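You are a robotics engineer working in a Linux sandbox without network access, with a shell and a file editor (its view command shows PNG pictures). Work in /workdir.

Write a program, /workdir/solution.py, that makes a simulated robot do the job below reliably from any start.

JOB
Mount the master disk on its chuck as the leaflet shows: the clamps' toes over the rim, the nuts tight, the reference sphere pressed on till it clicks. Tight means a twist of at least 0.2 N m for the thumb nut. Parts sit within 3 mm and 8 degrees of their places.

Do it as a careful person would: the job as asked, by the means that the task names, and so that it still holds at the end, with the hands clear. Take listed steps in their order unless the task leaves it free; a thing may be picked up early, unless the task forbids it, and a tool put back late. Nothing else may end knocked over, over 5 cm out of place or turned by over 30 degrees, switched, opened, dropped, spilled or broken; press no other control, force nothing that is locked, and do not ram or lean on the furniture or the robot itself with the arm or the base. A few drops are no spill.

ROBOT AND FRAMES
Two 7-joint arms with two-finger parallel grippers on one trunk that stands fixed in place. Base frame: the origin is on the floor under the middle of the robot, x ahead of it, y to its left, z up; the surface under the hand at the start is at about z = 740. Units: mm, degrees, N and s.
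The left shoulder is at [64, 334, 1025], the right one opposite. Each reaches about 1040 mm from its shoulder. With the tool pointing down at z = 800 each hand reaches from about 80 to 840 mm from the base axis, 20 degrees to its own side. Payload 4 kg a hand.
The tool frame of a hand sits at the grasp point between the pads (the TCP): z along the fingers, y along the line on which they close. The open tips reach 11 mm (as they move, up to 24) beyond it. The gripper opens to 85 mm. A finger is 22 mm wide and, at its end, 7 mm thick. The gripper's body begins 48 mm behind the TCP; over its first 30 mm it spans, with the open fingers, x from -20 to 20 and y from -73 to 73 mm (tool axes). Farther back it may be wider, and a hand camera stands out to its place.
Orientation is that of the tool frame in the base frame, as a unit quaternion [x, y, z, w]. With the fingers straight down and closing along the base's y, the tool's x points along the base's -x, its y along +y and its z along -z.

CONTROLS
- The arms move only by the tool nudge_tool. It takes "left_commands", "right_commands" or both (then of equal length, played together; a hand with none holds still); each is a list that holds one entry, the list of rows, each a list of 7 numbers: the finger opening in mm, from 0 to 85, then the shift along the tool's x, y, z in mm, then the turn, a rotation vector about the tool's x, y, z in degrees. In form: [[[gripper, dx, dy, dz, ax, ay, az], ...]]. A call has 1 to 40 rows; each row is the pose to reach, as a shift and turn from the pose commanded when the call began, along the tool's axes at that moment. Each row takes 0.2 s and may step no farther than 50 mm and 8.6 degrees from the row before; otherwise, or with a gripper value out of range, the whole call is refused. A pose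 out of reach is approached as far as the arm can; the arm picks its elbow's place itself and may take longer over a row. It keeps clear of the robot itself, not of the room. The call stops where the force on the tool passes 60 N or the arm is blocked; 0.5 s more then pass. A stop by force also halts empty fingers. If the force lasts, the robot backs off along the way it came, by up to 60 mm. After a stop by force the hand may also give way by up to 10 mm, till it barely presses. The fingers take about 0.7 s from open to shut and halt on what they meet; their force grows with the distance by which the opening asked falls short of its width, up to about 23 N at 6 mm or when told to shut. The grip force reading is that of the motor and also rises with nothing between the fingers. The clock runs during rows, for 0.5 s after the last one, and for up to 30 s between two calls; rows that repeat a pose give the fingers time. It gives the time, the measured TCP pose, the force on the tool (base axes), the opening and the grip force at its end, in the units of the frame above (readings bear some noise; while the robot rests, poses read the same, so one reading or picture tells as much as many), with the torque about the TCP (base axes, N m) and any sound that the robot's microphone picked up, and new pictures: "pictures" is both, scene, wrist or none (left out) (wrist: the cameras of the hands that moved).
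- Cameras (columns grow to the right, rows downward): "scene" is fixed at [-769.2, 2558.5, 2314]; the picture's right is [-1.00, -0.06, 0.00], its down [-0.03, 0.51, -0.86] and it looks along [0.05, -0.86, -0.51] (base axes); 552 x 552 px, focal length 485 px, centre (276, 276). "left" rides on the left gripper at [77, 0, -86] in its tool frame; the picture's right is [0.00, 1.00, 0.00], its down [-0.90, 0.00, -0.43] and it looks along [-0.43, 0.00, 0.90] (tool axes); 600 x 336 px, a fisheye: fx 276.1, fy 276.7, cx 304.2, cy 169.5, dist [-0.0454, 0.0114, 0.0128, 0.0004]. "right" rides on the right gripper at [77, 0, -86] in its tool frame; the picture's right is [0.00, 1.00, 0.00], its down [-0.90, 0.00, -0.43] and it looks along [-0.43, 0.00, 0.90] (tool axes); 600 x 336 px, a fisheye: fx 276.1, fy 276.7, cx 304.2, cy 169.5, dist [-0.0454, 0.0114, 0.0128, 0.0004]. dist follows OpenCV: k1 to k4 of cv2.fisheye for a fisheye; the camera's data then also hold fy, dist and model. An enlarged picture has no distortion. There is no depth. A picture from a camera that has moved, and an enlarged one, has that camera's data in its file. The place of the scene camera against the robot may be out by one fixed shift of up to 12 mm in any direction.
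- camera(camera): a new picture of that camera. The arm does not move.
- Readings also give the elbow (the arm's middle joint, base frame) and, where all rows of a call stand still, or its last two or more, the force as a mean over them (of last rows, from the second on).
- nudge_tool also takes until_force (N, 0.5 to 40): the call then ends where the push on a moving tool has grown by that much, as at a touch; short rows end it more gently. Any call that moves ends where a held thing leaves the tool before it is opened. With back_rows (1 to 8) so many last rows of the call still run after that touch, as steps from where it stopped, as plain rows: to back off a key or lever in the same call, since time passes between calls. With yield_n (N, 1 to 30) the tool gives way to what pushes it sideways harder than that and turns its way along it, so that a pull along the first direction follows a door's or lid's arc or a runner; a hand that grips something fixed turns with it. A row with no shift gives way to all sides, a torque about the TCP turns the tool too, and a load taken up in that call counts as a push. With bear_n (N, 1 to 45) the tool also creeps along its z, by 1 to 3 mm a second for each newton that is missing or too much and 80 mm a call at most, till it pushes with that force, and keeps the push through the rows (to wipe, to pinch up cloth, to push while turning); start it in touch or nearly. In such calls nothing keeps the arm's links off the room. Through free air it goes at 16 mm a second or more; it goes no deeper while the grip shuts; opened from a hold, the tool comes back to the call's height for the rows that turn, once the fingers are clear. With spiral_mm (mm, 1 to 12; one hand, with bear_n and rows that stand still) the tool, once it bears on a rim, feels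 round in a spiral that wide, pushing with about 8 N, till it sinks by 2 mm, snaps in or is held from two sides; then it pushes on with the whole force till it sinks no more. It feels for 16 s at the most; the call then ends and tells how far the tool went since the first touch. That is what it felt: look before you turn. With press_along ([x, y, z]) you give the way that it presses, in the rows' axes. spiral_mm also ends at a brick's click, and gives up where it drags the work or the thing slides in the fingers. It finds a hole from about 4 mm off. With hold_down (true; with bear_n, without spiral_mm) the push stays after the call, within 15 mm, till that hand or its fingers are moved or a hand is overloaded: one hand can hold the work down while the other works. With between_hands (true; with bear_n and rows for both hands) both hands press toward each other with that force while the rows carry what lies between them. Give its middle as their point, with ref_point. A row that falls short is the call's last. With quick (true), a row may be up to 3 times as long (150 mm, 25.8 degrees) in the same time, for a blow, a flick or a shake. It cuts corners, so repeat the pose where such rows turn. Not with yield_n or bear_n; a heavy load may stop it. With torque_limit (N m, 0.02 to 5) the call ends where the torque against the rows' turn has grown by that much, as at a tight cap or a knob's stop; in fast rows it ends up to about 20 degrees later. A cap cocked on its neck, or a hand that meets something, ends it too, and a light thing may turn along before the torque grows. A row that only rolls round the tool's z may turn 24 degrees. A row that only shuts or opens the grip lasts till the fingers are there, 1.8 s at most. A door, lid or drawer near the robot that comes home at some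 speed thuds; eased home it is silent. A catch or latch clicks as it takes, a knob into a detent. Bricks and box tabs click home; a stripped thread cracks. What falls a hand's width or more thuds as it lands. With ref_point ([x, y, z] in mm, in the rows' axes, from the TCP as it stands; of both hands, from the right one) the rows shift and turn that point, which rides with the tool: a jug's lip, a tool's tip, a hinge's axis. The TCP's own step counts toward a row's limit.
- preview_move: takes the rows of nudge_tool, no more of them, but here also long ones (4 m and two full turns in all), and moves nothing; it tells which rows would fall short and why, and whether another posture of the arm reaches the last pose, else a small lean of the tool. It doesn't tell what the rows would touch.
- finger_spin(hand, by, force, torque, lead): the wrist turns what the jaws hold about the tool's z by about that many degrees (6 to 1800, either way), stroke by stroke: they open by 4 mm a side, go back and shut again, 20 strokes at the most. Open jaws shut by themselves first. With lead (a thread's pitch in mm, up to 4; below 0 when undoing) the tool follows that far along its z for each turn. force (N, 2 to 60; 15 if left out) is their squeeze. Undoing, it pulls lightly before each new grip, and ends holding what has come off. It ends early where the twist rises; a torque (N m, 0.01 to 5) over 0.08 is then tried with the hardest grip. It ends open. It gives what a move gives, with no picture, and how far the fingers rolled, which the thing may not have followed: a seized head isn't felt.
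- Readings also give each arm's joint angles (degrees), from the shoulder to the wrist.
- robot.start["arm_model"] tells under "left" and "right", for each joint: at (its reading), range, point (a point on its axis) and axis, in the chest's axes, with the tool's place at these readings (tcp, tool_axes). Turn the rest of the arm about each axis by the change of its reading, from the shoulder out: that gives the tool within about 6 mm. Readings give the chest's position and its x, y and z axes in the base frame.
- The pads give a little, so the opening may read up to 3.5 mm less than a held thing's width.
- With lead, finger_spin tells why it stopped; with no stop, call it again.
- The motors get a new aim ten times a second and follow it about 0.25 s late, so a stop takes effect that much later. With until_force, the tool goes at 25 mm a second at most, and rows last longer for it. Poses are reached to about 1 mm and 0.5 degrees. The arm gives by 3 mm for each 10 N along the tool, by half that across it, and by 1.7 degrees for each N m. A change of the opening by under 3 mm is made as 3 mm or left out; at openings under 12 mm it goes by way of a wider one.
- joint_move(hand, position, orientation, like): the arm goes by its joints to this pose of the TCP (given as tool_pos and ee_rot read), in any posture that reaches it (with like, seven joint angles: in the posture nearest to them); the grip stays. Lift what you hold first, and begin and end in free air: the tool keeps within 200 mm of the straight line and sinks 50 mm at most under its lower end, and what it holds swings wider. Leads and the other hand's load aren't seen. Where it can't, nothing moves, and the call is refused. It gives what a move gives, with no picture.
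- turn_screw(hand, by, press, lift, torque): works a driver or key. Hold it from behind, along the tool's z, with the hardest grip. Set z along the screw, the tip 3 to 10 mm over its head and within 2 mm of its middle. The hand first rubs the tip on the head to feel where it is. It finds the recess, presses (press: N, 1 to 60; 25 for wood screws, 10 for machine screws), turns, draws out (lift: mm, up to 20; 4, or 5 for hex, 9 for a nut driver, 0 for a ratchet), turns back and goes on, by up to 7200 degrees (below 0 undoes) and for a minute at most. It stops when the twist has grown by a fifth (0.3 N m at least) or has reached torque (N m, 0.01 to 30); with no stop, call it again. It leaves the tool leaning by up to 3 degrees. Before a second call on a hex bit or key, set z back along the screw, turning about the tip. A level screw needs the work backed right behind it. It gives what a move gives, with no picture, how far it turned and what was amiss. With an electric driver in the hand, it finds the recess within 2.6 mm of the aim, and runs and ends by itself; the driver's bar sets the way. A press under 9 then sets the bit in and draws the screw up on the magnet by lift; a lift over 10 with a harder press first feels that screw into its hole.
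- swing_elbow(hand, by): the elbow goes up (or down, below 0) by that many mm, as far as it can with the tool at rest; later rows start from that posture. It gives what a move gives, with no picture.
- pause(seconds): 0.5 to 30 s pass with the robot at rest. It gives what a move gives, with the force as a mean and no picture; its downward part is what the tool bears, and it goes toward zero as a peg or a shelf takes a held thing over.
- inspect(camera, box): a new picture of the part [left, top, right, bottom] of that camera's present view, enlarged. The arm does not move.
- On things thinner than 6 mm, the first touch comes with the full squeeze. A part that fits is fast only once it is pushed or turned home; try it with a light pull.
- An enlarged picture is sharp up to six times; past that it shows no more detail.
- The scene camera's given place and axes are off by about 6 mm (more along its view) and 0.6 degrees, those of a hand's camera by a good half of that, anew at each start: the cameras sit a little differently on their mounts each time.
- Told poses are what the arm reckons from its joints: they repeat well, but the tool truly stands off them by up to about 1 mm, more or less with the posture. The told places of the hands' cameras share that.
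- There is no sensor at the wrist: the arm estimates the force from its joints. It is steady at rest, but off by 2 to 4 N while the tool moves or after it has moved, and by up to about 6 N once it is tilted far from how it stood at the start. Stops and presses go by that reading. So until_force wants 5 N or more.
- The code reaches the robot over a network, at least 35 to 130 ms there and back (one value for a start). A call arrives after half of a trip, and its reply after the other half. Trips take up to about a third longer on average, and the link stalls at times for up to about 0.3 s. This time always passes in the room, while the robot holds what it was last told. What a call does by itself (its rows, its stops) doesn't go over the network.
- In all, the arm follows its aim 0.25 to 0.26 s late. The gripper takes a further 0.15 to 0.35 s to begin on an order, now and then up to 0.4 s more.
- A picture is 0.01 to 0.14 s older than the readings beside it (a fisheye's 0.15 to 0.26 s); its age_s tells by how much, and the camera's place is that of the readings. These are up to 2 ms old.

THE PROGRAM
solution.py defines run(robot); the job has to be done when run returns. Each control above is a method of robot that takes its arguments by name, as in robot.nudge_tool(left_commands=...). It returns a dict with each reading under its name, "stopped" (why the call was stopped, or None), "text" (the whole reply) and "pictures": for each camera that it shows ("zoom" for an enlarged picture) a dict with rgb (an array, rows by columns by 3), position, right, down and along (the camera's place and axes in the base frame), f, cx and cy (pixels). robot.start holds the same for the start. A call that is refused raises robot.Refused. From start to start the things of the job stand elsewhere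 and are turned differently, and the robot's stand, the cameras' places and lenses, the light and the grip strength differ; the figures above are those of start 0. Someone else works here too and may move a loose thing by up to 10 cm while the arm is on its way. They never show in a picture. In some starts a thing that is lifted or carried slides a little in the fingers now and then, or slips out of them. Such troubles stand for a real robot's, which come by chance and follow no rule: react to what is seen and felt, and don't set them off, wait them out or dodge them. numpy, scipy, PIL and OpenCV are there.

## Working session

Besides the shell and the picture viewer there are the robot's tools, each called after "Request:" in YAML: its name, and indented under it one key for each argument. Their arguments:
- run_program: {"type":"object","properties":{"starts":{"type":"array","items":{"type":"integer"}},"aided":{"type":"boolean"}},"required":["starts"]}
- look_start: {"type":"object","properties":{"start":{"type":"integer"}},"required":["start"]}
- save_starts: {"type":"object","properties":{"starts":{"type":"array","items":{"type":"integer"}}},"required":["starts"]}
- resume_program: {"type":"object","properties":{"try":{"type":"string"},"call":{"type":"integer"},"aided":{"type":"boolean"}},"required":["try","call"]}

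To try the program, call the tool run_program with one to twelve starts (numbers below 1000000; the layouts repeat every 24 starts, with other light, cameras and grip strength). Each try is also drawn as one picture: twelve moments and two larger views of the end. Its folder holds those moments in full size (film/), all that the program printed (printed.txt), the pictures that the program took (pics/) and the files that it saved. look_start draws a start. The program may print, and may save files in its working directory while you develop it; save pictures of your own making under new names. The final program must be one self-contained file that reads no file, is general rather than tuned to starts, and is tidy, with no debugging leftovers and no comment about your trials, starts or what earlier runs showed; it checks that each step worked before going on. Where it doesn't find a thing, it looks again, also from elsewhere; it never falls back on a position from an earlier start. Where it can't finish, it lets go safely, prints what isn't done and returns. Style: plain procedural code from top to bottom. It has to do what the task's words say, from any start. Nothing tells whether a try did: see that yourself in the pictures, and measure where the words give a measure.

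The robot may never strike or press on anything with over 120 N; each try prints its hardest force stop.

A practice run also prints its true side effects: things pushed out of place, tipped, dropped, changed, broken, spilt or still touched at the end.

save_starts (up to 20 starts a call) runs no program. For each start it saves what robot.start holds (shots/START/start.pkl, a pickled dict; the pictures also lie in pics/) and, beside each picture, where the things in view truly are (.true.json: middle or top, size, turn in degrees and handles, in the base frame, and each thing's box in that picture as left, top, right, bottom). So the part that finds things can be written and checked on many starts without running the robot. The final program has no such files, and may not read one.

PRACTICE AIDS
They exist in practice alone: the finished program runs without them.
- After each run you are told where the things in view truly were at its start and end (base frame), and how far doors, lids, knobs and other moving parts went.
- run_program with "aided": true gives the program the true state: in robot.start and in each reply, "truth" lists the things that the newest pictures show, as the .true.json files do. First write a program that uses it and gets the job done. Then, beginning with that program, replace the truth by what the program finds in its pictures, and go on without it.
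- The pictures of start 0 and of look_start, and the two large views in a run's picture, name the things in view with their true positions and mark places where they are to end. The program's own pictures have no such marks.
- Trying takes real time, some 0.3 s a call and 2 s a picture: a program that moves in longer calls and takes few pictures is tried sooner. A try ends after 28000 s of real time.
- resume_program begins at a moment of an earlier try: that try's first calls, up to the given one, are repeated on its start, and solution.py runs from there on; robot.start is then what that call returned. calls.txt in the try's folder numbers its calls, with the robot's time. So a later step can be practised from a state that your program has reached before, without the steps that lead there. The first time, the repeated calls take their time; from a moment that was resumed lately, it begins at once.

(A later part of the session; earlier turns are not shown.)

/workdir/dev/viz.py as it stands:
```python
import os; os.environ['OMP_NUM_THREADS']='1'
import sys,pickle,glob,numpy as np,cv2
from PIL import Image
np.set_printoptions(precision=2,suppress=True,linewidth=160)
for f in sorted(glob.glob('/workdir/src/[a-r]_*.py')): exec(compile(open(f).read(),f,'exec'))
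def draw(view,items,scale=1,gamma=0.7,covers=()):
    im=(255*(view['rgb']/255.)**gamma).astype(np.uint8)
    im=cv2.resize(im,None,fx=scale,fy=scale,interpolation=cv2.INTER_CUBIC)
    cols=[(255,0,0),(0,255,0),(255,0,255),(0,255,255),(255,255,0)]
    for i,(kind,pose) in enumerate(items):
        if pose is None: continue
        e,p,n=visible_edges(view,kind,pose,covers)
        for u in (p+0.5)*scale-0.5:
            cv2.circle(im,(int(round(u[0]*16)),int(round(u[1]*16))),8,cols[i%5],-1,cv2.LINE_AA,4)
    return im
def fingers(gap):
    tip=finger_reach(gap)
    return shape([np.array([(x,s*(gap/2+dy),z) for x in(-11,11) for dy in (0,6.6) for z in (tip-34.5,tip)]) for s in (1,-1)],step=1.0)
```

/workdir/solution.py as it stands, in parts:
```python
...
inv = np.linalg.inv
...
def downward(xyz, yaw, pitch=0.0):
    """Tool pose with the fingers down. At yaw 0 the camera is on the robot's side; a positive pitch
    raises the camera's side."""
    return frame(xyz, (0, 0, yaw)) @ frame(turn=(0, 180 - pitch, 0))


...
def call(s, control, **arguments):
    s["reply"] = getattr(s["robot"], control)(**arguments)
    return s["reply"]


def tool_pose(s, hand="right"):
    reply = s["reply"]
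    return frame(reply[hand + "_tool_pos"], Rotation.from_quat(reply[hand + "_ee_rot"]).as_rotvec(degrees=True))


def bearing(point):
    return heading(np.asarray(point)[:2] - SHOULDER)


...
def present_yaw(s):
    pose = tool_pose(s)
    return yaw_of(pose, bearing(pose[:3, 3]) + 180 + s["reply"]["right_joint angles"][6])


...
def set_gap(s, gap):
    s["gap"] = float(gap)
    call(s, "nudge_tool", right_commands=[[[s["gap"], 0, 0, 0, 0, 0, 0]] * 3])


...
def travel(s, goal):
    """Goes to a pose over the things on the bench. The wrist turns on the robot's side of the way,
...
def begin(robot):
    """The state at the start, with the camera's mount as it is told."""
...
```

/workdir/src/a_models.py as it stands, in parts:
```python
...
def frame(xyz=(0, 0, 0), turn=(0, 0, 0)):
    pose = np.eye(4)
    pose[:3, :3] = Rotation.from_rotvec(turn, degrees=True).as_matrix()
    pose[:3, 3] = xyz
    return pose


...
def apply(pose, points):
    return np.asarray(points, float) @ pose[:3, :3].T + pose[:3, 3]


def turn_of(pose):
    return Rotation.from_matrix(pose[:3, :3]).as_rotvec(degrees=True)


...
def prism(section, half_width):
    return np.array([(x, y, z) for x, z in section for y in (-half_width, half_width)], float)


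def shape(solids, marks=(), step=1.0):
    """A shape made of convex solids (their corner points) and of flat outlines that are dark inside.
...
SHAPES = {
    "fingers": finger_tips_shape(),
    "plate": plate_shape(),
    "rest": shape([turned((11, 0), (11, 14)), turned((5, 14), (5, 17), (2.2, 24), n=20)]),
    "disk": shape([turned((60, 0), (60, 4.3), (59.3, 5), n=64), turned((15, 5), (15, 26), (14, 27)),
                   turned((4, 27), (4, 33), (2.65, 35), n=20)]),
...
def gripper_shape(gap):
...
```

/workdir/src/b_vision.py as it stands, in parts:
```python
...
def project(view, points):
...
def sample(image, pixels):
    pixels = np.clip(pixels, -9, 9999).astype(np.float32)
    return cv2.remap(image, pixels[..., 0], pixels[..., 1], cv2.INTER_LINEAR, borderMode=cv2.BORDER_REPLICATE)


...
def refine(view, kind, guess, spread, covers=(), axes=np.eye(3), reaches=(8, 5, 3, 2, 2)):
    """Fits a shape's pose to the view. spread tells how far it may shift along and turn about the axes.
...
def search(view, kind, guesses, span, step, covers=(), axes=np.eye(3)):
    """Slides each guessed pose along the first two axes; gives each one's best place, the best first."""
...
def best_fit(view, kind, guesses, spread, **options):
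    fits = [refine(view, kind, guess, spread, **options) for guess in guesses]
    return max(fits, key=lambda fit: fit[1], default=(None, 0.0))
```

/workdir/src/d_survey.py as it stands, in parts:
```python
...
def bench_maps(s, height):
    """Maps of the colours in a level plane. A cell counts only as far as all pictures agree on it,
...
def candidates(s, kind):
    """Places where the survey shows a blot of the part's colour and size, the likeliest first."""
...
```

View /workdir/pics/m0.png

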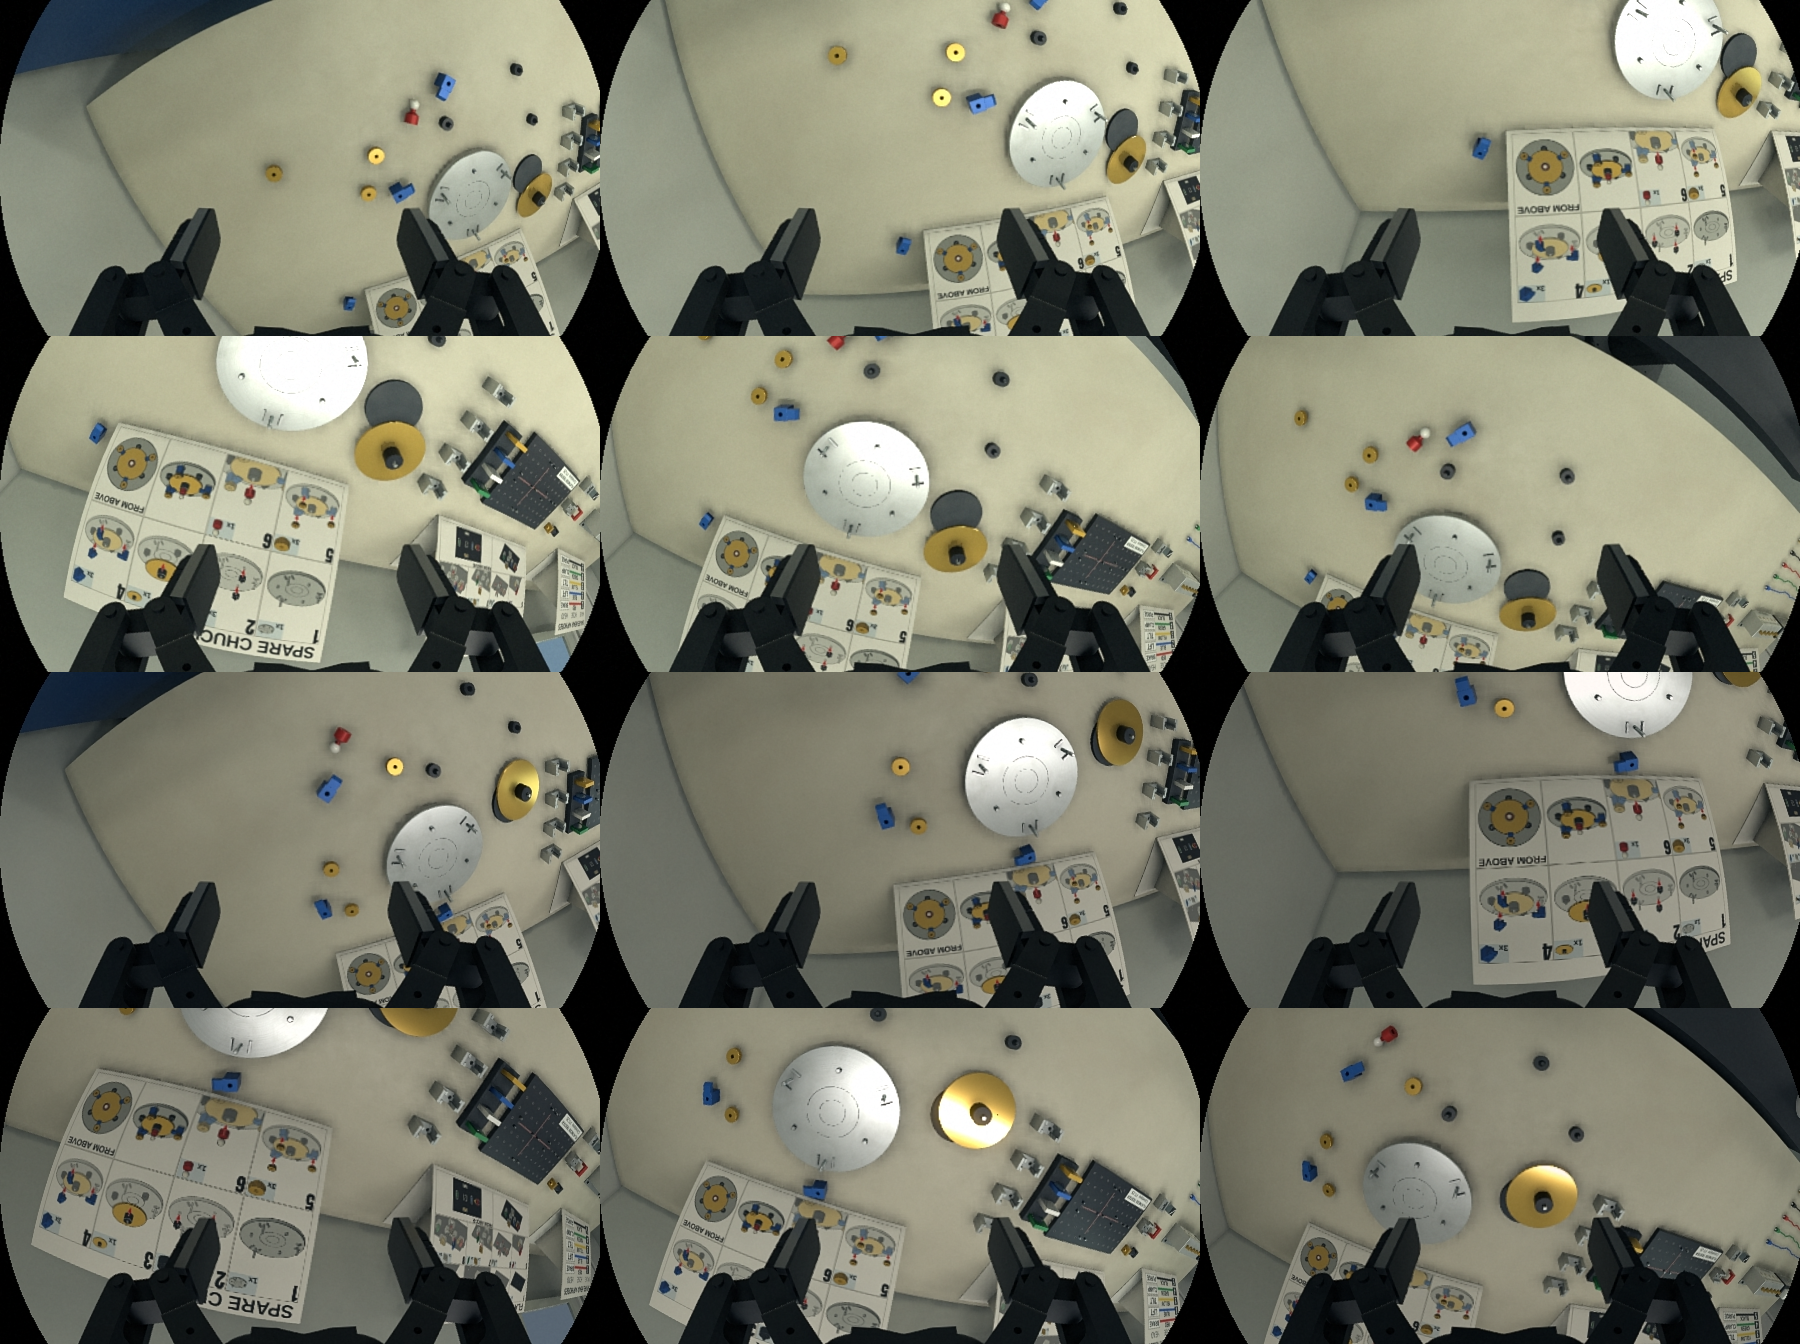

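```bash
cd /workdir; cat > dev/s2.py <<'E'
exec(open('/workdir/dev/viz.py').read())
import time
NAME={'rest':'disk rest','disk':'master disk','clamp':'toe clamp','nut':'thumb nut','sphere':'reference sphere'}
def load(d):
    L=pickle.load(open(d+'/log.pkl','rb'))
    s=dict(mount=L['mount'],plate=L['plate'],bench=L['plate'][2,3],survey=[dict(v,covers=[(gripper_shape(85),v['tool'])]) for v in L['log'][:6]],mounted=[])
    return s,L
if __name__=='__main__':
  ims=[]
  for d in sorted(glob.glob('runs/011_*')):
    s,L=load(d); t=time.time(); s['maps']=bench_maps(s,s['bench']+10); out=[]
    for k in NAME:
        T=np.array([t['centre'][:2] for t in L['truth'] if t['name']==NAME[k]])
        out.append(k+str([int(np.linalg.norm(T-c,axis=1).min()) for c in candidates(s,k)]))
    print(d[9:],*out,round(time.time()-t,1))
    m=s['maps']; im=np.dstack([m['clutter']]*3)*.4
    im=im+.6*np.dstack([m['nut']+m['sphere'],m['nut']+m['rest'],m['clamp']])
    ims.append((im.clip(0,1)*255).astype(np.uint8)[::-1,::-1])
  Image.fromarray(np.vstack([np.hstack(ims[i:i+4]) for i in range(0,12,4)])).save('pics/m0.png')
  st=pickle.load(open('shots/0/start.pkl','rb'))
  print(st['arm_model']['right'])
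E
python3 dev/s2.py
```

```text
start0 rest[5, 145, 4, 164, 2, 105, 79, 88] disk[5] clamp[6, 6, 6] nut[1, 1, 1, 438, 456, 415, 364, 451] sphere[10] 0.8
start10 rest[2, 277, 282, 1, 316, 214, 360, 244] disk[5] clamp[7, 7, 3] nut[1, 1, 1, 278, 257, 294, 244, 229] sphere[11] 0.7
start11 rest[4, 3, 4, 59, 132, 61, 89] disk[0] clamp[3, 6, 6] nut[2, 0, 1, 212, 119, 178, 165, 217] sphere[11] 0.8
start12 rest[0, 3, 1, 140, 344, 163, 346] disk[] clamp[6, 3, 6] nut[1, 1, 1, 121, 158, 379, 300, 335] sphere[9] 0.7
start2 rest[5, 196, 3, 2, 214, 156, 428, 402] disk[4] clamp[6, 4, 8] nut[1, 2, 2, 356, 333, 454, 309, 465] sphere[10] 0.7
start3 rest[0, 2, 1, 276, 340, 168, 217, 426] disk[5] clamp[9, 9, 7] nut[1, 1, 1, 217, 177, 311, 221, 299] sphere[10] 0.7
start4 rest[3, 4, 157, 1, 93, 118, 178, 99] disk[3] clamp[5, 5, 5] nut[1, 1, 1, 340, 267, 495, 247, 516] sphere[11] 0.7
start5 rest[3, 2, 2] disk[2] clamp[10, 8, 4] nut[1, 1, 1, 309, 202, 264, 243, 298] sphere[8] 0.8
start6 rest[2, 116, 5, 2, 93, 123, 72] disk[4] clamp[5, 7, 6] nut[0, 1, 1, 180, 379, 410, 406, 383] sphere[10] 1.0
start7 rest[164, 4, 1, 2, 150, 98, 124, 158] disk[4] clamp[6, 5, 5] nut[1, 1, 1, 266, 189, 416, 405, 169] sphere[10] 0.9
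start8 rest[242, 3, 2, 414, 390, 379, 2, 162] disk[6] clamp[6, 5, 4] nut[1, 1, 2, 235, 150, 332, 132, 338] sphere[9] 0.8
start9 rest[117, 3, 152, 3, 121, 2, 202, 129] disk[4] clamp[11, 5, 6] nut[3, 1, 2, 171, 145, 120, 373, 400] sphere[9] 0.8
{'at': [-7.7, 16.42, 30.07, 80.49, -8.17, 85.27, -142.59], 'range': [[-175.0, 175.0], [-126.0, 126.0], [-175.0, 175.0], [2.0, 145.0], [-175.0, 175.0], [-117.0, 117.0], [-175.0, 175.0]], 'point': [[60.0, -330.0, -128.4], [59.3, -335.3, 0.0], [117.3, -349.6, 201.8], [180.0, -352.5, 402.7], [348.8, -473.7, 384.6], [432.7, -537.7, 375.8], [432.8, -537.5, 208.3]], 'axis': [[0.0, 0.0, 1.0], [0.1339, 0.991, 0.0], [-0.2801, 0.0378, -0.9592], [0.5922, 0.7933, -0.1416], [-0.7915, 0.6056, 0.0827], [0.6077, 0.7942, 0.0], [0.0001, -0.0002, 1.0]], 'slides': [False, False, False, False, False, False, False], 'tcp': [432.8, -537.5, 66.3], 'tool_axes': [[-1.0, 0.0002, 0.0001], [0.0002, 1.0, 0.0002], [-0.0001, 0.0002, -1.0]]}
```

View /workdir/pics/m0.png

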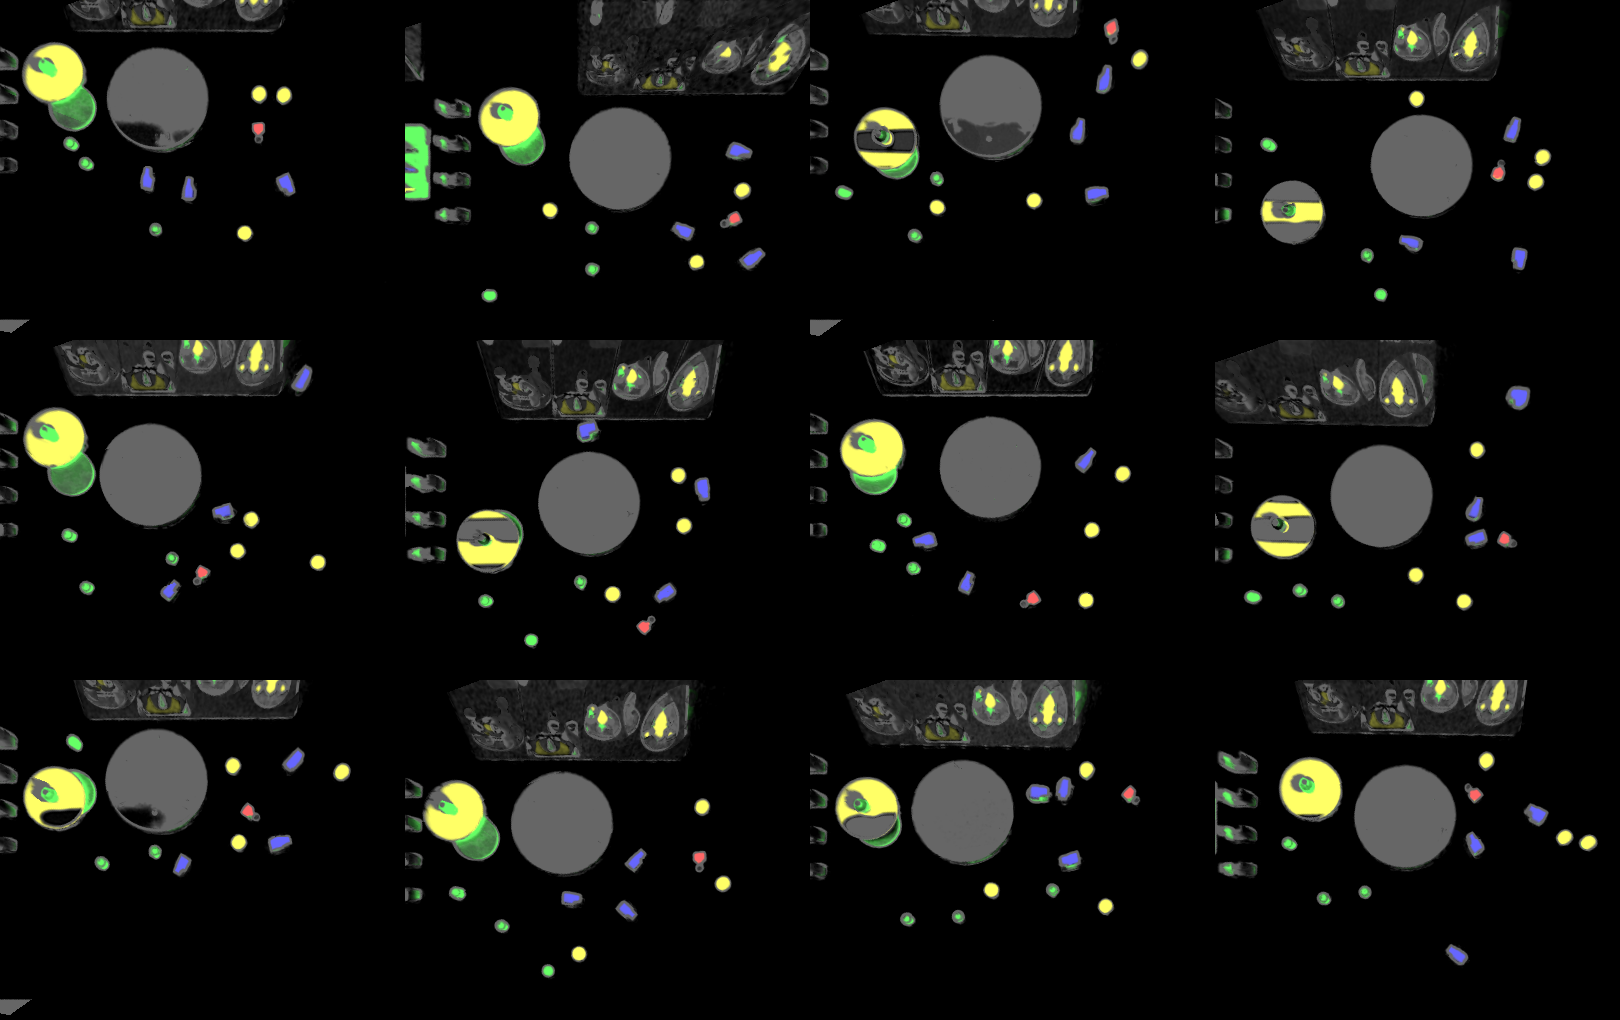

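```bash
cd /workdir; cat > dev/s3.py <<'E'
exec(open('/workdir/dev/s2.py').read().split("if __name__")[0])
ims=[]
for st in (11,12,3,5,6,8):
    s,L=load(f'runs/011_start{st}')
    c=np.array([t['centre'] for t in L['truth'] if t['name']=='master disk'][0]); c[2]=752
    row=[]
    for v in s['survey']:
        v['eye']=v['tool']@s['mount']
        g=np.stack(np.meshgrid(np.arange(-70,70,1.),np.arange(-70,70,1.),[0.]),-1)[:,:,0]+c
        row.append(sample(v['rgb'],project(v,g)))
    ims.append(np.hstack(row))
a=np.vstack(ims)
def board(w,l,tilt,th=1.):
    u=np.array([np.sin(np.radians(tilt)),np.cos(np.radians(tilt))])
    return shape([prism([(0,0),(th,0),tuple(l*u),tuple(l*u+(th,0))],w/2)],step=6)
SHAPES['leaflet']=board(420,324,35.5)
o=[]
for d in sorted(glob.glob('runs/011_*')):
    s,L=load(d); T=[t for t in L['truth'] if t['name']=='leaflet'][0]; t=time.time()
    for v in s['survey'][2:4]:
        v['eye']=v['tool']@s['mount']
        g=search(v,'leaflet',[frame((x,y,s['bench'])) for x in(780,860) for y in (-580,-500,-420,-340,-260)],44,4)
        p,sup=best_fit(v,'leaflet',g[:2],(8,8,.1,.1,2,3))
        print(d[9:],p[:3,3]-T['centre'],turn_of(p),round(sup,2),round(time.time()-t,1))
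        if len(o)<2: o.append(draw(v,[('leaflet',p)],1.25))
b=np.vstack(o); Image.fromarray(np.hstack([a,b[:840]])).save('pics/m0.png')
E
python3 dev/s3.py
```

```text
start0 [ -92.67   -1.11 -133.04] [ 0.    0.15 -0.12] 0.85 0.3
start0 [ -92.92   -9.24 -133.04] [-0.   -0.49  0.01] 0.67 0.7
start10 [ -93.22  -10.43 -132.99] [-0.   -0.23  0.48] 0.54 0.3
start10 [ -91.45   -2.49 -132.99] [ 0.   -0.4   0.57] 0.69 0.6
start11 [-102.31    0.8  -133.91] [ 0.    0.04 -0.46] 0.76 0.4
start11 [ -92.9    -6.12 -133.91] [ 0.   -0.56 -0.9 ] 0.66 0.7
start12 [ -94.24   -1.09 -132.98] [0.   0.12 0.03] 0.74 0.3
start12 [ -93.82 -212.45 -132.98] [ 0.   -0.17 -0.11] 0.47 0.7
start2 [ -92.81   -2.15 -133.43] [-0.   -0.69 -0.09] 0.78 0.3
start2 [ -92.87   -6.74 -133.43] [-0.    0.14  0.07] 0.69 0.7
start3 [ -91.73   -3.89 -132.59] [-0.   -0.19 -0.1 ] 0.64 0.4
start3 [ -92.51    6.7  -132.59] [-0.   -0.71 -0.13] 0.52 0.7
start4 [ -93.56   -1.53 -133.05] [-0.    0.6  -0.03] 0.76 0.3
start4 [ -93.76   -4.5  -133.05] [-0.   -0.21  0.05] 0.72 0.6
start5 [-121.42   -1.95 -133.32] [-0.    0.62  1.48] 0.51 0.3
start5 [ -94.22   -5.69 -133.32] [ 0.    0.12 -0.98] 0.58 0.6
start6 [ -92.21   -3.61 -133.09] [ 0.   -0.26  0.22] 0.83 0.3
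start6 [ -91.85  -10.12 -133.09] [-0.   -0.2   0.46] 0.59 0.7
start7 [ -93.72   -1.09 -133.3 ] [ 0.    0.36 -0.13] 0.75 0.3
start7 [ -93.42  102.83 -133.3 ] [ 0.   -0.25  0.02] 0.48 0.6
start8 [ -85.65    0.96 -133.07] [ 0.    0.16 -0.1 ] 0.71 0.3
start8 [ -91.43  103.63 -133.07] [ 0.    0.07 -0.84] 0.56 0.6
start9 [ -92.39   -4.23 -133.26] [ 0.   -0.6  -0.91] 0.68 0.3
start9 [ -91.89    6.75 -133.26] [-0.    0.66 -0.68] 0.56 0.7
```

View /workdir/pics/m0.png

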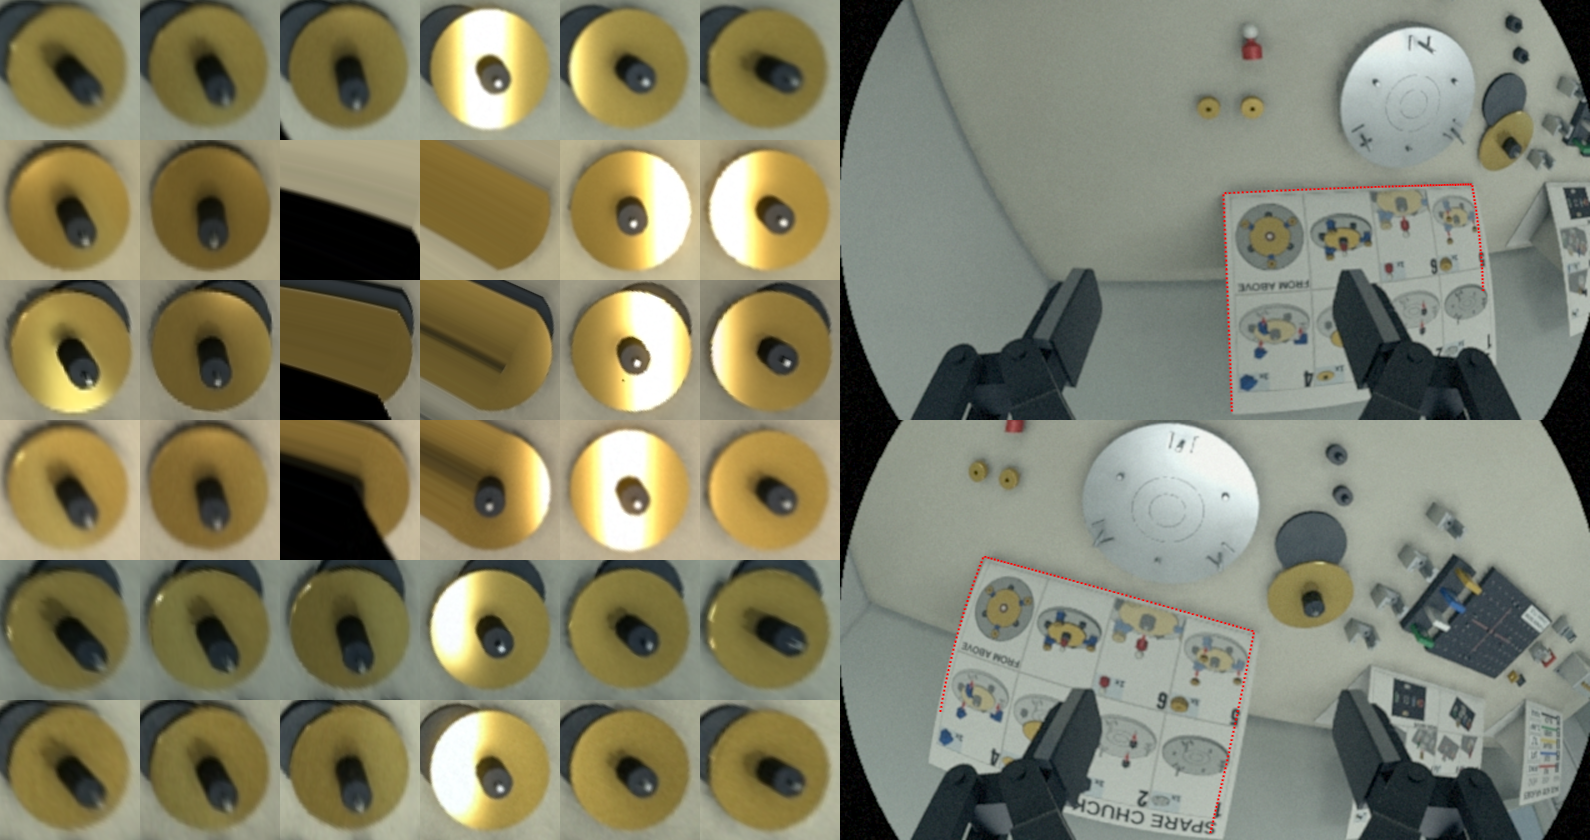

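```bash
cd /workdir; cat > dev/s3.py <<'E'
exec(open('/workdir/dev/s2.py').read().split("if __name__")[0])
def board(w,l,tilt,th=1.):
    u=np.array([np.sin(np.radians(tilt)),np.cos(np.radians(tilt))])
    return shape([prism([(0,0),(th,0),tuple(l*u),tuple(l*u+(th,0))],w/2)],step=6)
o=[]
for tilt in (20,25,28,30,32,35):
  SHAPES['leaflet']=board(420,265/np.cos(np.radians(tilt)),tilt); r=[]
  for d in sorted(glob.glob('runs/011_*')):
    s,L=load(d); T=[t for t in L['truth'] if t['name']=='leaflet'][0]; t=time.time()
    for v in s['survey'][2:4]:
        v['eye']=v['tool']@s['mount']
        p,sup=refine(v,'leaflet',frame(np.array(T['centre'])-(93,0,133),(0,0,T['yaw']+90)),(3,3,.1,.1,.1,1),reaches=(3,2,2))
        r.append([*(p[:3,3]-T['centre']),sup])
        if tilt==30 and len(o)<2: o.append(draw(v,[('leaflet',p)],1.25))
  print(tilt,np.mean(r,0),np.std(r,0))
b=np.hstack(o); Image.fromarray(b).save('pics/m0.png')
E
python3 dev/s3.py
```

```text
20 [ -93.14    0.04 -133.      0.55] [0.82 0.41 0.   0.1 ]
25 [ -93.14   -0.15 -133.      0.66] [0.82 0.57 0.   0.09]
28 [ -93.12   -0.12 -133.      0.9 ] [0.81 0.79 0.   0.08]
30 [ -93.21   -0.27 -133.      0.72] [0.81 1.34 0.   0.09]
32 [ -93.16   -0.18 -133.      0.67] [0.82 1.54 0.   0.11]
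35 [ -93.14   -0.45 -133.      0.64] [0.82 1.24 0.   0.12]
```

View /workdir/pics/m0.png

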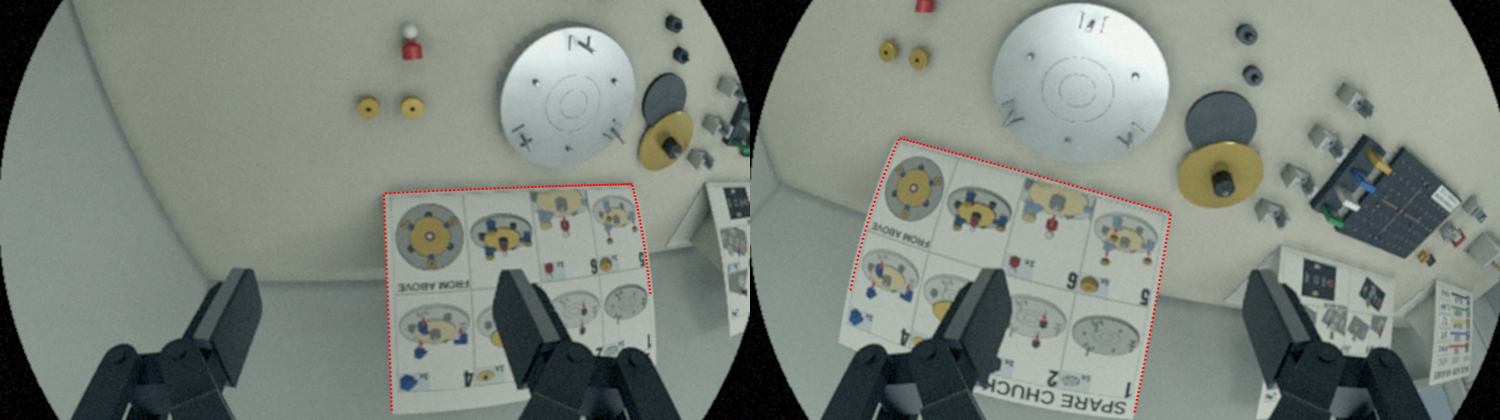

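```bash
cd /workdir; cat > src/t_hand.py <<'E'
import pickle
def run(robot):
    s=begin(robot); log=[]
    goal=downward((560,130,930),-90,55)
    call(s,'joint_move',hand='left',position=goal[:3,3].tolist(),orientation=Rotation.from_matrix(goal[:3,:3]).as_quat().tolist())
    for yaw,gap in ((90,85),(90,30),(180,30),(270,30)):
        travel(s,downward((560,-170,980),yaw)); set_gap(s,gap); call(s,'pause',seconds=1)
        p=robot.inspect(camera='left',box=[184,0,424,240])['pictures']['zoom']
        log.append(dict(p,tool=tool_pose(s),gap=s['reply']['right_finger_gap']))
    pickle.dump(log,open('log.pkl','wb'))
    travel(s,downward((520,-600,900),90))
    for x,y in ((450,-650),(550,-620),(450,-500),(400,-300),(650,-650)):
      for turn in (45,90,135,180,225,270,315):
        out=[]
        for pitch,z in ((-35,767),(65,757)):
            g=downward((x,y,z),bearing((x,y))+turn,pitch); st=tool_pose(s); y0=present_yaw(s); y1=bearing((x,y))+turn
            rows=[]
            for t in np.arange(1,9)/8:
                p=downward(st[:3,3]+(g[:3,3]-st[:3,3])*t,y0+(y1-y0)*min(1,2*t),pitch*max(0,2*t-1)); d=inv(st)@p
                rows.append([30,*d[:3,3].tolist(),*turn_of(d).tolist()])
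            o=robot.preview_move(right_commands=[rows])
            out.append(str(o.get('right hand would fall short'))[:60])
        print(x,y,turn,out)
E
cat src/[a-d]_*.py src/t_hand.py > solution.py
```

```text
(no output)
```

Request:
run_program:
  starts: [1]
  aided: true

```text
start 1: the program ran to its end; ended at 44 s after 89 calls; force stops 0; side effects: none; picture: runs/012_start1/film.png
truly, at the start (base frame, mm): chuck plate middle [598.0, -443.0, 765.0], turned -87.0 degrees; disk rest middle [485.0, -199.0, 752.0], turned -75.0 degrees; disk rest middle [417.0, -294.0, 752.0], turned 115.0 degrees; disk rest middle [405.0, -217.0, 752.0], turned -95.0 degrees; master disk middle [584.0, -227.0, 765.0], turned 85.0 degrees; toe clamp middle [455.0, -629.0, 753.0], turned -32.0 degrees; toe clamp middle [390.0, -389.0, 753.0], turned -106.0 degrees; toe clamp middle [600.0, -587.0, 753.0], turned -127.0 degrees; thumb nut middle [356.0, -559.0, 747.0], turned 107.0 degrees; thumb nut middle [660.0, -668.0, 747.0], turned -15.0 degrees; thumb nut middle [737.0, -653.0, 747.0], turned 74.0 degrees; reference sphere middle [433.0, -463.0, 750.0], turned -63.0 degrees; gold flat middle [548.0, -15.0, 768.0], turned -90.0 degrees; slotted holder middle [500.0, -100.0, 757.0], turned -90.0 degrees; blue lens middle [586.0, -15.0, 768.0], turned -90.0 degrees; slotted holder middle [570.0, -100.0, 757.0], turned -90.0 degrees
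truly, at the end (base frame, mm): chuck plate middle [598.0, -443.0, 765.0], turned -87.0 degrees; disk rest middle [485.0, -199.0, 752.0], turned -75.0 degrees; disk rest middle [417.0, -294.0, 752.0], turned 115.0 degrees; disk rest middle [405.0, -217.0, 752.0], turned -95.0 degrees; master disk middle [584.0, -227.0, 765.0], turned 85.0 degrees; toe clamp middle [455.0, -629.0, 753.0], turned -32.0 degrees; toe clamp middle [390.0, -389.0, 753.0], turned -106.0 degrees; toe clamp middle [600.0, -587.0, 753.0], turned -127.0 degrees; thumb nut middle [356.0, -559.0, 747.0], turned 107.0 degrees; thumb nut middle [660.0, -668.0, 747.0], turned -15.0 degrees; thumb nut middle [737.0, -653.0, 747.0], turned 74.0 degrees; reference sphere middle [433.0, -463.0, 750.0], turned -63.0 degrees; breadboard middle [605.0, 185.0, 752.0], turned -90.0 degrees; gold flat middle [548.0, -15.0, 768.0], turned -90.0 degrees; blue lens middle [586.0, -15.0, 768.0], turned -90.0 degrees; white screen middle [624.0, -15.0, 768.0], turned -90.0 degrees
450 -650 45 ['None', 'None']
450 -650 90 ['None', 'None']
450 -650 135 ['None', 'row 8 (row 8: joint 6 at its end (1 is at the shoulder); sho']
450 -650 180 ['None', 'row 7, 8 (row 7: joint 6 at its end (1 is at the shoulder); ']
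450 -650 225 ['None', 'row 8 (row 8: joint 6 at its end (1 is at the shoulder); sho']
450 -650 270 ['None', 'None']
450 -650 315 ['row 7, 8 (row 7: joint 6, 7 at its end (1 is at the shoulder', 'None']
550 -620 45 ['None', 'None']
550 -620 90 ['None', 'None']
550 -620 135 ['None', 'row 7, 8 (row 7: joint 6 at its end (1 is at the shoulder); ']
550 -620 180 ['None', 'row 7, 8 (row 7: joint 6 at its end (1 is at the shoulder); ']
550 -620 225 ['None', 'row 7, 8 (row 7: joint 6 at its end (1 is at the shoulder); ']
550 -620 270 ['None', 'None']
550 -620 315 ['row 5, 6, 7, 8 (row 5: joint 7 at its end (1 is at the shoul', 'row 6, 7, 8 (row 6: joint 7 at its end (1 is at the shoulder']
450 -500 45 ['None', 'None']
450 -500 90 ['None', 'None']
450 -500 135 ['None', 'None']
450 -500 180 ['None', 'row 8 (row 8: joint 6 at its end (1 is at the shoulder); sho']
450 -500 225 ['None', 'None']
450 -500 270 ['None', 'None']
450 -500 315 ['None', 'None']
400 -300 45 ['None', 'None']
400 -300 90 ['None', 'None']
400 -300 135 ['None', 'None']
400 -300 180 ['row 7, 8 (row 7: joint 4 at its end (1 is at the shoulder); ', 'None']
400 -300 225 ['None', 'None']
400 -300 270 ['None', 'row 5, 6, 7, 8 (row 5: joint 6, 7 at its end (1 is at the sh']
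400 -300 315 ['None', 'row 7, 8 (row 7: joint 4, 7 at its end (1 is at the shoulder']
650 -650 45 ['row 7, 8 (row 7: joint 4 at its end (1 is at the shoulder); ', 'None']
650 -650 90 ['None', 'None']
650 -650 135 ['None', 'row 6, 7, 8 (row 6: joint 4 at its end (1 is at the shoulder']
650 -650 180 ['None', 'row 6, 7, 8 (row 6: the arm is stretched; short by 19.0 mm a']
650 -650 225 ['None', 'row 6, 7, 8 (row 6: joint 4 at its end (1 is at the shoulder']
650 -650 270 ['None', 'None']
650 -650 315 ['row 4, 5, 6, 7, 8 (row 4: joint 7 at its end (1 is at the sh', 'row 4, 5, 6, 7, 8 (row 4: joint 7 at its end (1 is at the sh']
```

```bash
cd /workdir; cat > dev/h1.py <<'E'
exec(open('/workdir/dev/viz.py').read())
log=pickle.load(open('runs/012_start1/log.pkl','rb'))
ims=[]
for v in log:
    E=np.eye(4); E[:3,:3]=np.c_[v['right'],v['down'],v['along']]; E[:3,3]=v['position']; v['eye']=E
    e=apply(inv(v['tool']),E[:3,3]); print(e,v['gap'])
    a,b=np.meshgrid(np.arange(-125,125,.5),np.arange(-240,50,.5))
    P=np.dstack([0*a,a,b]) if abs(e[0])>abs(e[1]) else np.dstack([a,0*a,b])
    im=sample((255*(v['rgb']/255.)**.5).astype(np.uint8),project(v,apply(v['tool'],P))).copy()
    for k in range(-120,121,20): im[::5,(k+125)*2]=(255,0,0) if k else (0,255,0)
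    for k in range(-240,41,20): im[(k+240)*2,::5]=(255,0,0) if k else (0,255,0)
    ims.append(im)
Image.fromarray(np.vstack([np.hstack(ims[:2]),np.hstack(ims[2:])])).save('pics/m0.png')
E
python3 dev/h1.py
```

```text
[-415.1    1.1   62.8] 85.3
[-415.19   -2.43   62.8 ] 29.9
[  -1.14 -415.23   62.67] 29.9
[415.02   0.97  64.17] 29.9
```

View /workdir/pics/m0.png

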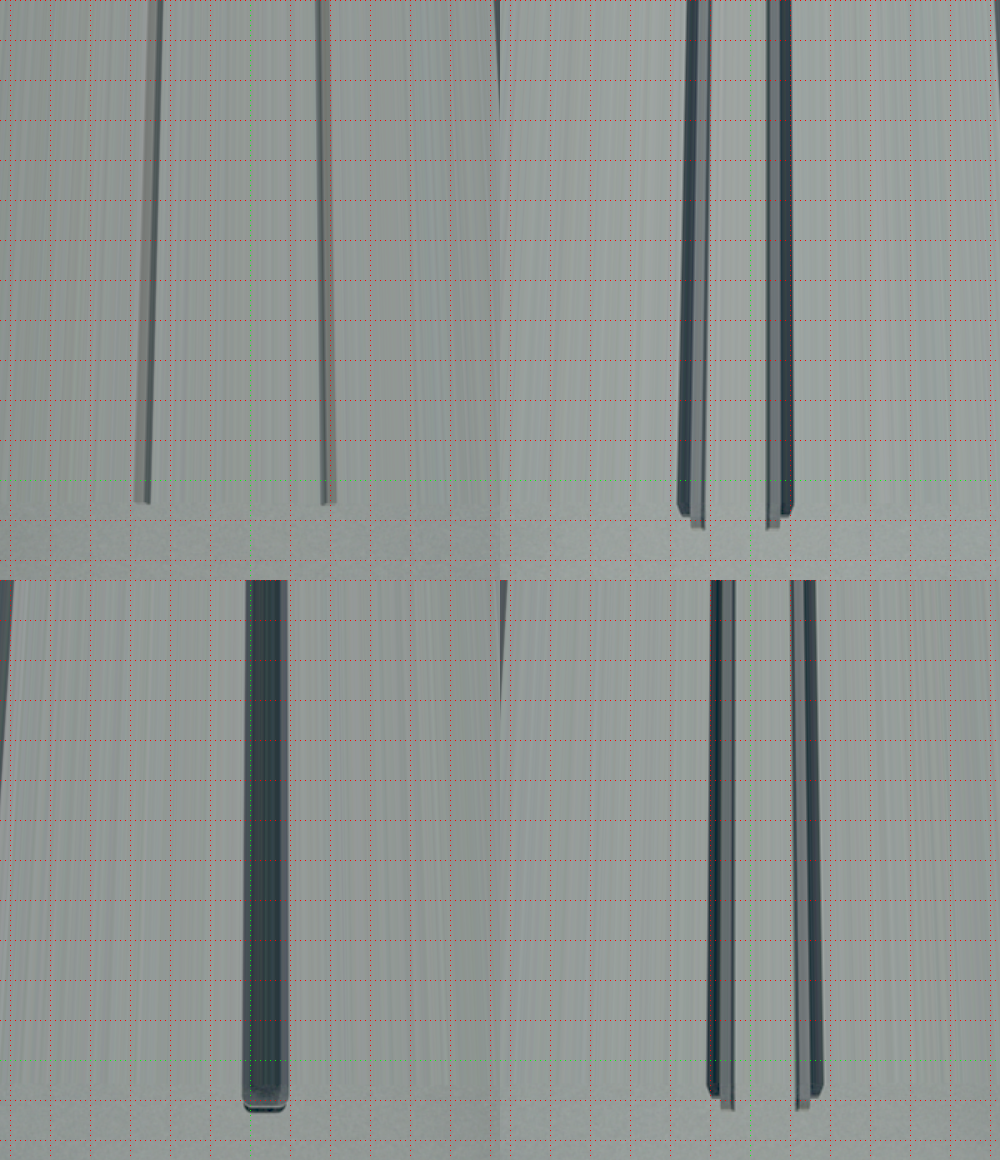

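```bash
cd /workdir; sed -i 's/    raises the camera.s side\."""/    lowers the camera'"'"'s side."""/' src/a_models.py; grep -n "camera's side" src/a_models.py
python3 - <<'E'
p='src/t_hand.py'; t=open(p).read()
t=t.replace("downward((560,130,930),-90,55)","downward((560,130,1010),-90,75)").replace("box=[184,0,424,240]","box=[184,10,424,250]")
t=t.replace("((-35,767),(65,757))","((35,767),(-65,757))").replace("(45,90,135,180,225,270,315)","(60,90,120,240,270)").replace("[:60]","[:34]")
open(p,'w').write(t)
E
cat src/[a-d]_*.py src/t_hand.py > solution.py
```

```text
66:    lowers the camera's side."""
```

Request:
run_program:
  starts: [1]
  aided: true

```text
start 1: the program ran to its end; ended at 43 s after 69 calls; force stops 0; side effects: none; picture: runs/013_start1/film.png
truly, at the start (base frame, mm): chuck plate middle [598.0, -443.0, 765.0], turned -87.0 degrees; disk rest middle [485.0, -199.0, 752.0], turned -75.0 degrees; disk rest middle [417.0, -294.0, 752.0], turned 115.0 degrees; disk rest middle [405.0, -217.0, 752.0], turned -95.0 degrees; master disk middle [584.0, -227.0, 765.0], turned 85.0 degrees; toe clamp middle [455.0, -629.0, 753.0], turned -32.0 degrees; toe clamp middle [390.0, -389.0, 753.0], turned -106.0 degrees; toe clamp middle [600.0, -587.0, 753.0], turned -127.0 degrees; thumb nut middle [356.0, -559.0, 747.0], turned 107.0 degrees; thumb nut middle [660.0, -668.0, 747.0], turned -15.0 degrees; thumb nut middle [737.0, -653.0, 747.0], turned 74.0 degrees; reference sphere middle [433.0, -463.0, 750.0], turned -63.0 degrees; gold flat middle [548.0, -15.0, 768.0], turned -90.0 degrees; slotted holder middle [500.0, -100.0, 757.0], turned -90.0 degrees; blue lens middle [586.0, -15.0, 768.0], turned -90.0 degrees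; slotted holder middle [570.0, -100.0, 757.0], turned -90.0 degrees
truly, at the end (base frame, mm): chuck plate middle [598.0, -443.0, 765.0], turned -87.0 degrees; disk rest middle [485.0, -199.0, 752.0], turned -75.0 degrees; disk rest middle [417.0, -294.0, 752.0], turned 115.0 degrees; disk rest middle [405.0, -217.0, 752.0], turned -95.0 degrees; master disk middle [584.0, -227.0, 765.0], turned 85.0 degrees; toe clamp middle [455.0, -629.0, 753.0], turned -32.0 degrees; toe clamp middle [390.0, -389.0, 753.0], turned -106.0 degrees; toe clamp middle [600.0, -587.0, 753.0], turned -127.0 degrees; thumb nut middle [356.0, -559.0, 747.0], turned 107.0 degrees; thumb nut middle [660.0, -668.0, 747.0], turned -15.0 degrees; thumb nut middle [737.0, -653.0, 747.0], turned 74.0 degrees; reference sphere middle [433.0, -463.0, 750.0], turned -63.0 degrees; breadboard middle [605.0, 185.0, 752.0], turned -90.0 degrees; gold flat middle [548.0, -15.0, 768.0], turned -90.0 degrees; blue lens middle [586.0, -15.0, 768.0], turned -90.0 degrees; white screen middle [624.0, -15.0, 768.0], turned -90.0 degrees
450 -650 60 ['None', 'None']
450 -650 90 ['None', 'None']
450 -650 120 ['None', 'None']
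450 -650 240 ['None', 'None']
450 -650 270 ['None', 'None']
550 -620 60 ['None', 'row 8 (row 8: joint 6 at its end (']
550 -620 90 ['None', 'None']
550 -620 120 ['None', 'None']
550 -620 240 ['None', 'None']
550 -620 270 ['None', 'None']
450 -500 60 ['None', 'None']
450 -500 90 ['None', 'None']
450 -500 120 ['None', 'None']
450 -500 240 ['None', 'None']
450 -500 270 ['None', 'None']
400 -300 60 ['None', 'None']
400 -300 90 ['None', 'None']
400 -300 120 ['None', 'None']
400 -300 240 ['None', 'None']
400 -300 270 ['row 5, 6, 7, 8 (row 5: joint 6, 7 ', 'None']
650 -650 60 ['None', 'row 7, 8 (row 7: joint 4 at its en']
650 -650 90 ['None', 'None']
650 -650 120 ['row 8 (row 8: joint 4 at its end (', 'None']
650 -650 240 ['row 8 (row 8: joint 4 at its end (', 'None']
650 -650 270 ['None', 'None']
```

```bash
cd /workdir; sed -i 's/012_start1/013_start1/' dev/h1.py; python3 dev/h1.py
```

```text
[-403.17   -1.03   22.97] 85.3
[-403.37    0.27   22.87] 29.9
[  -0.79 -403.08   20.39] 29.9
[403.3    1.38  21.9 ] 29.9
```

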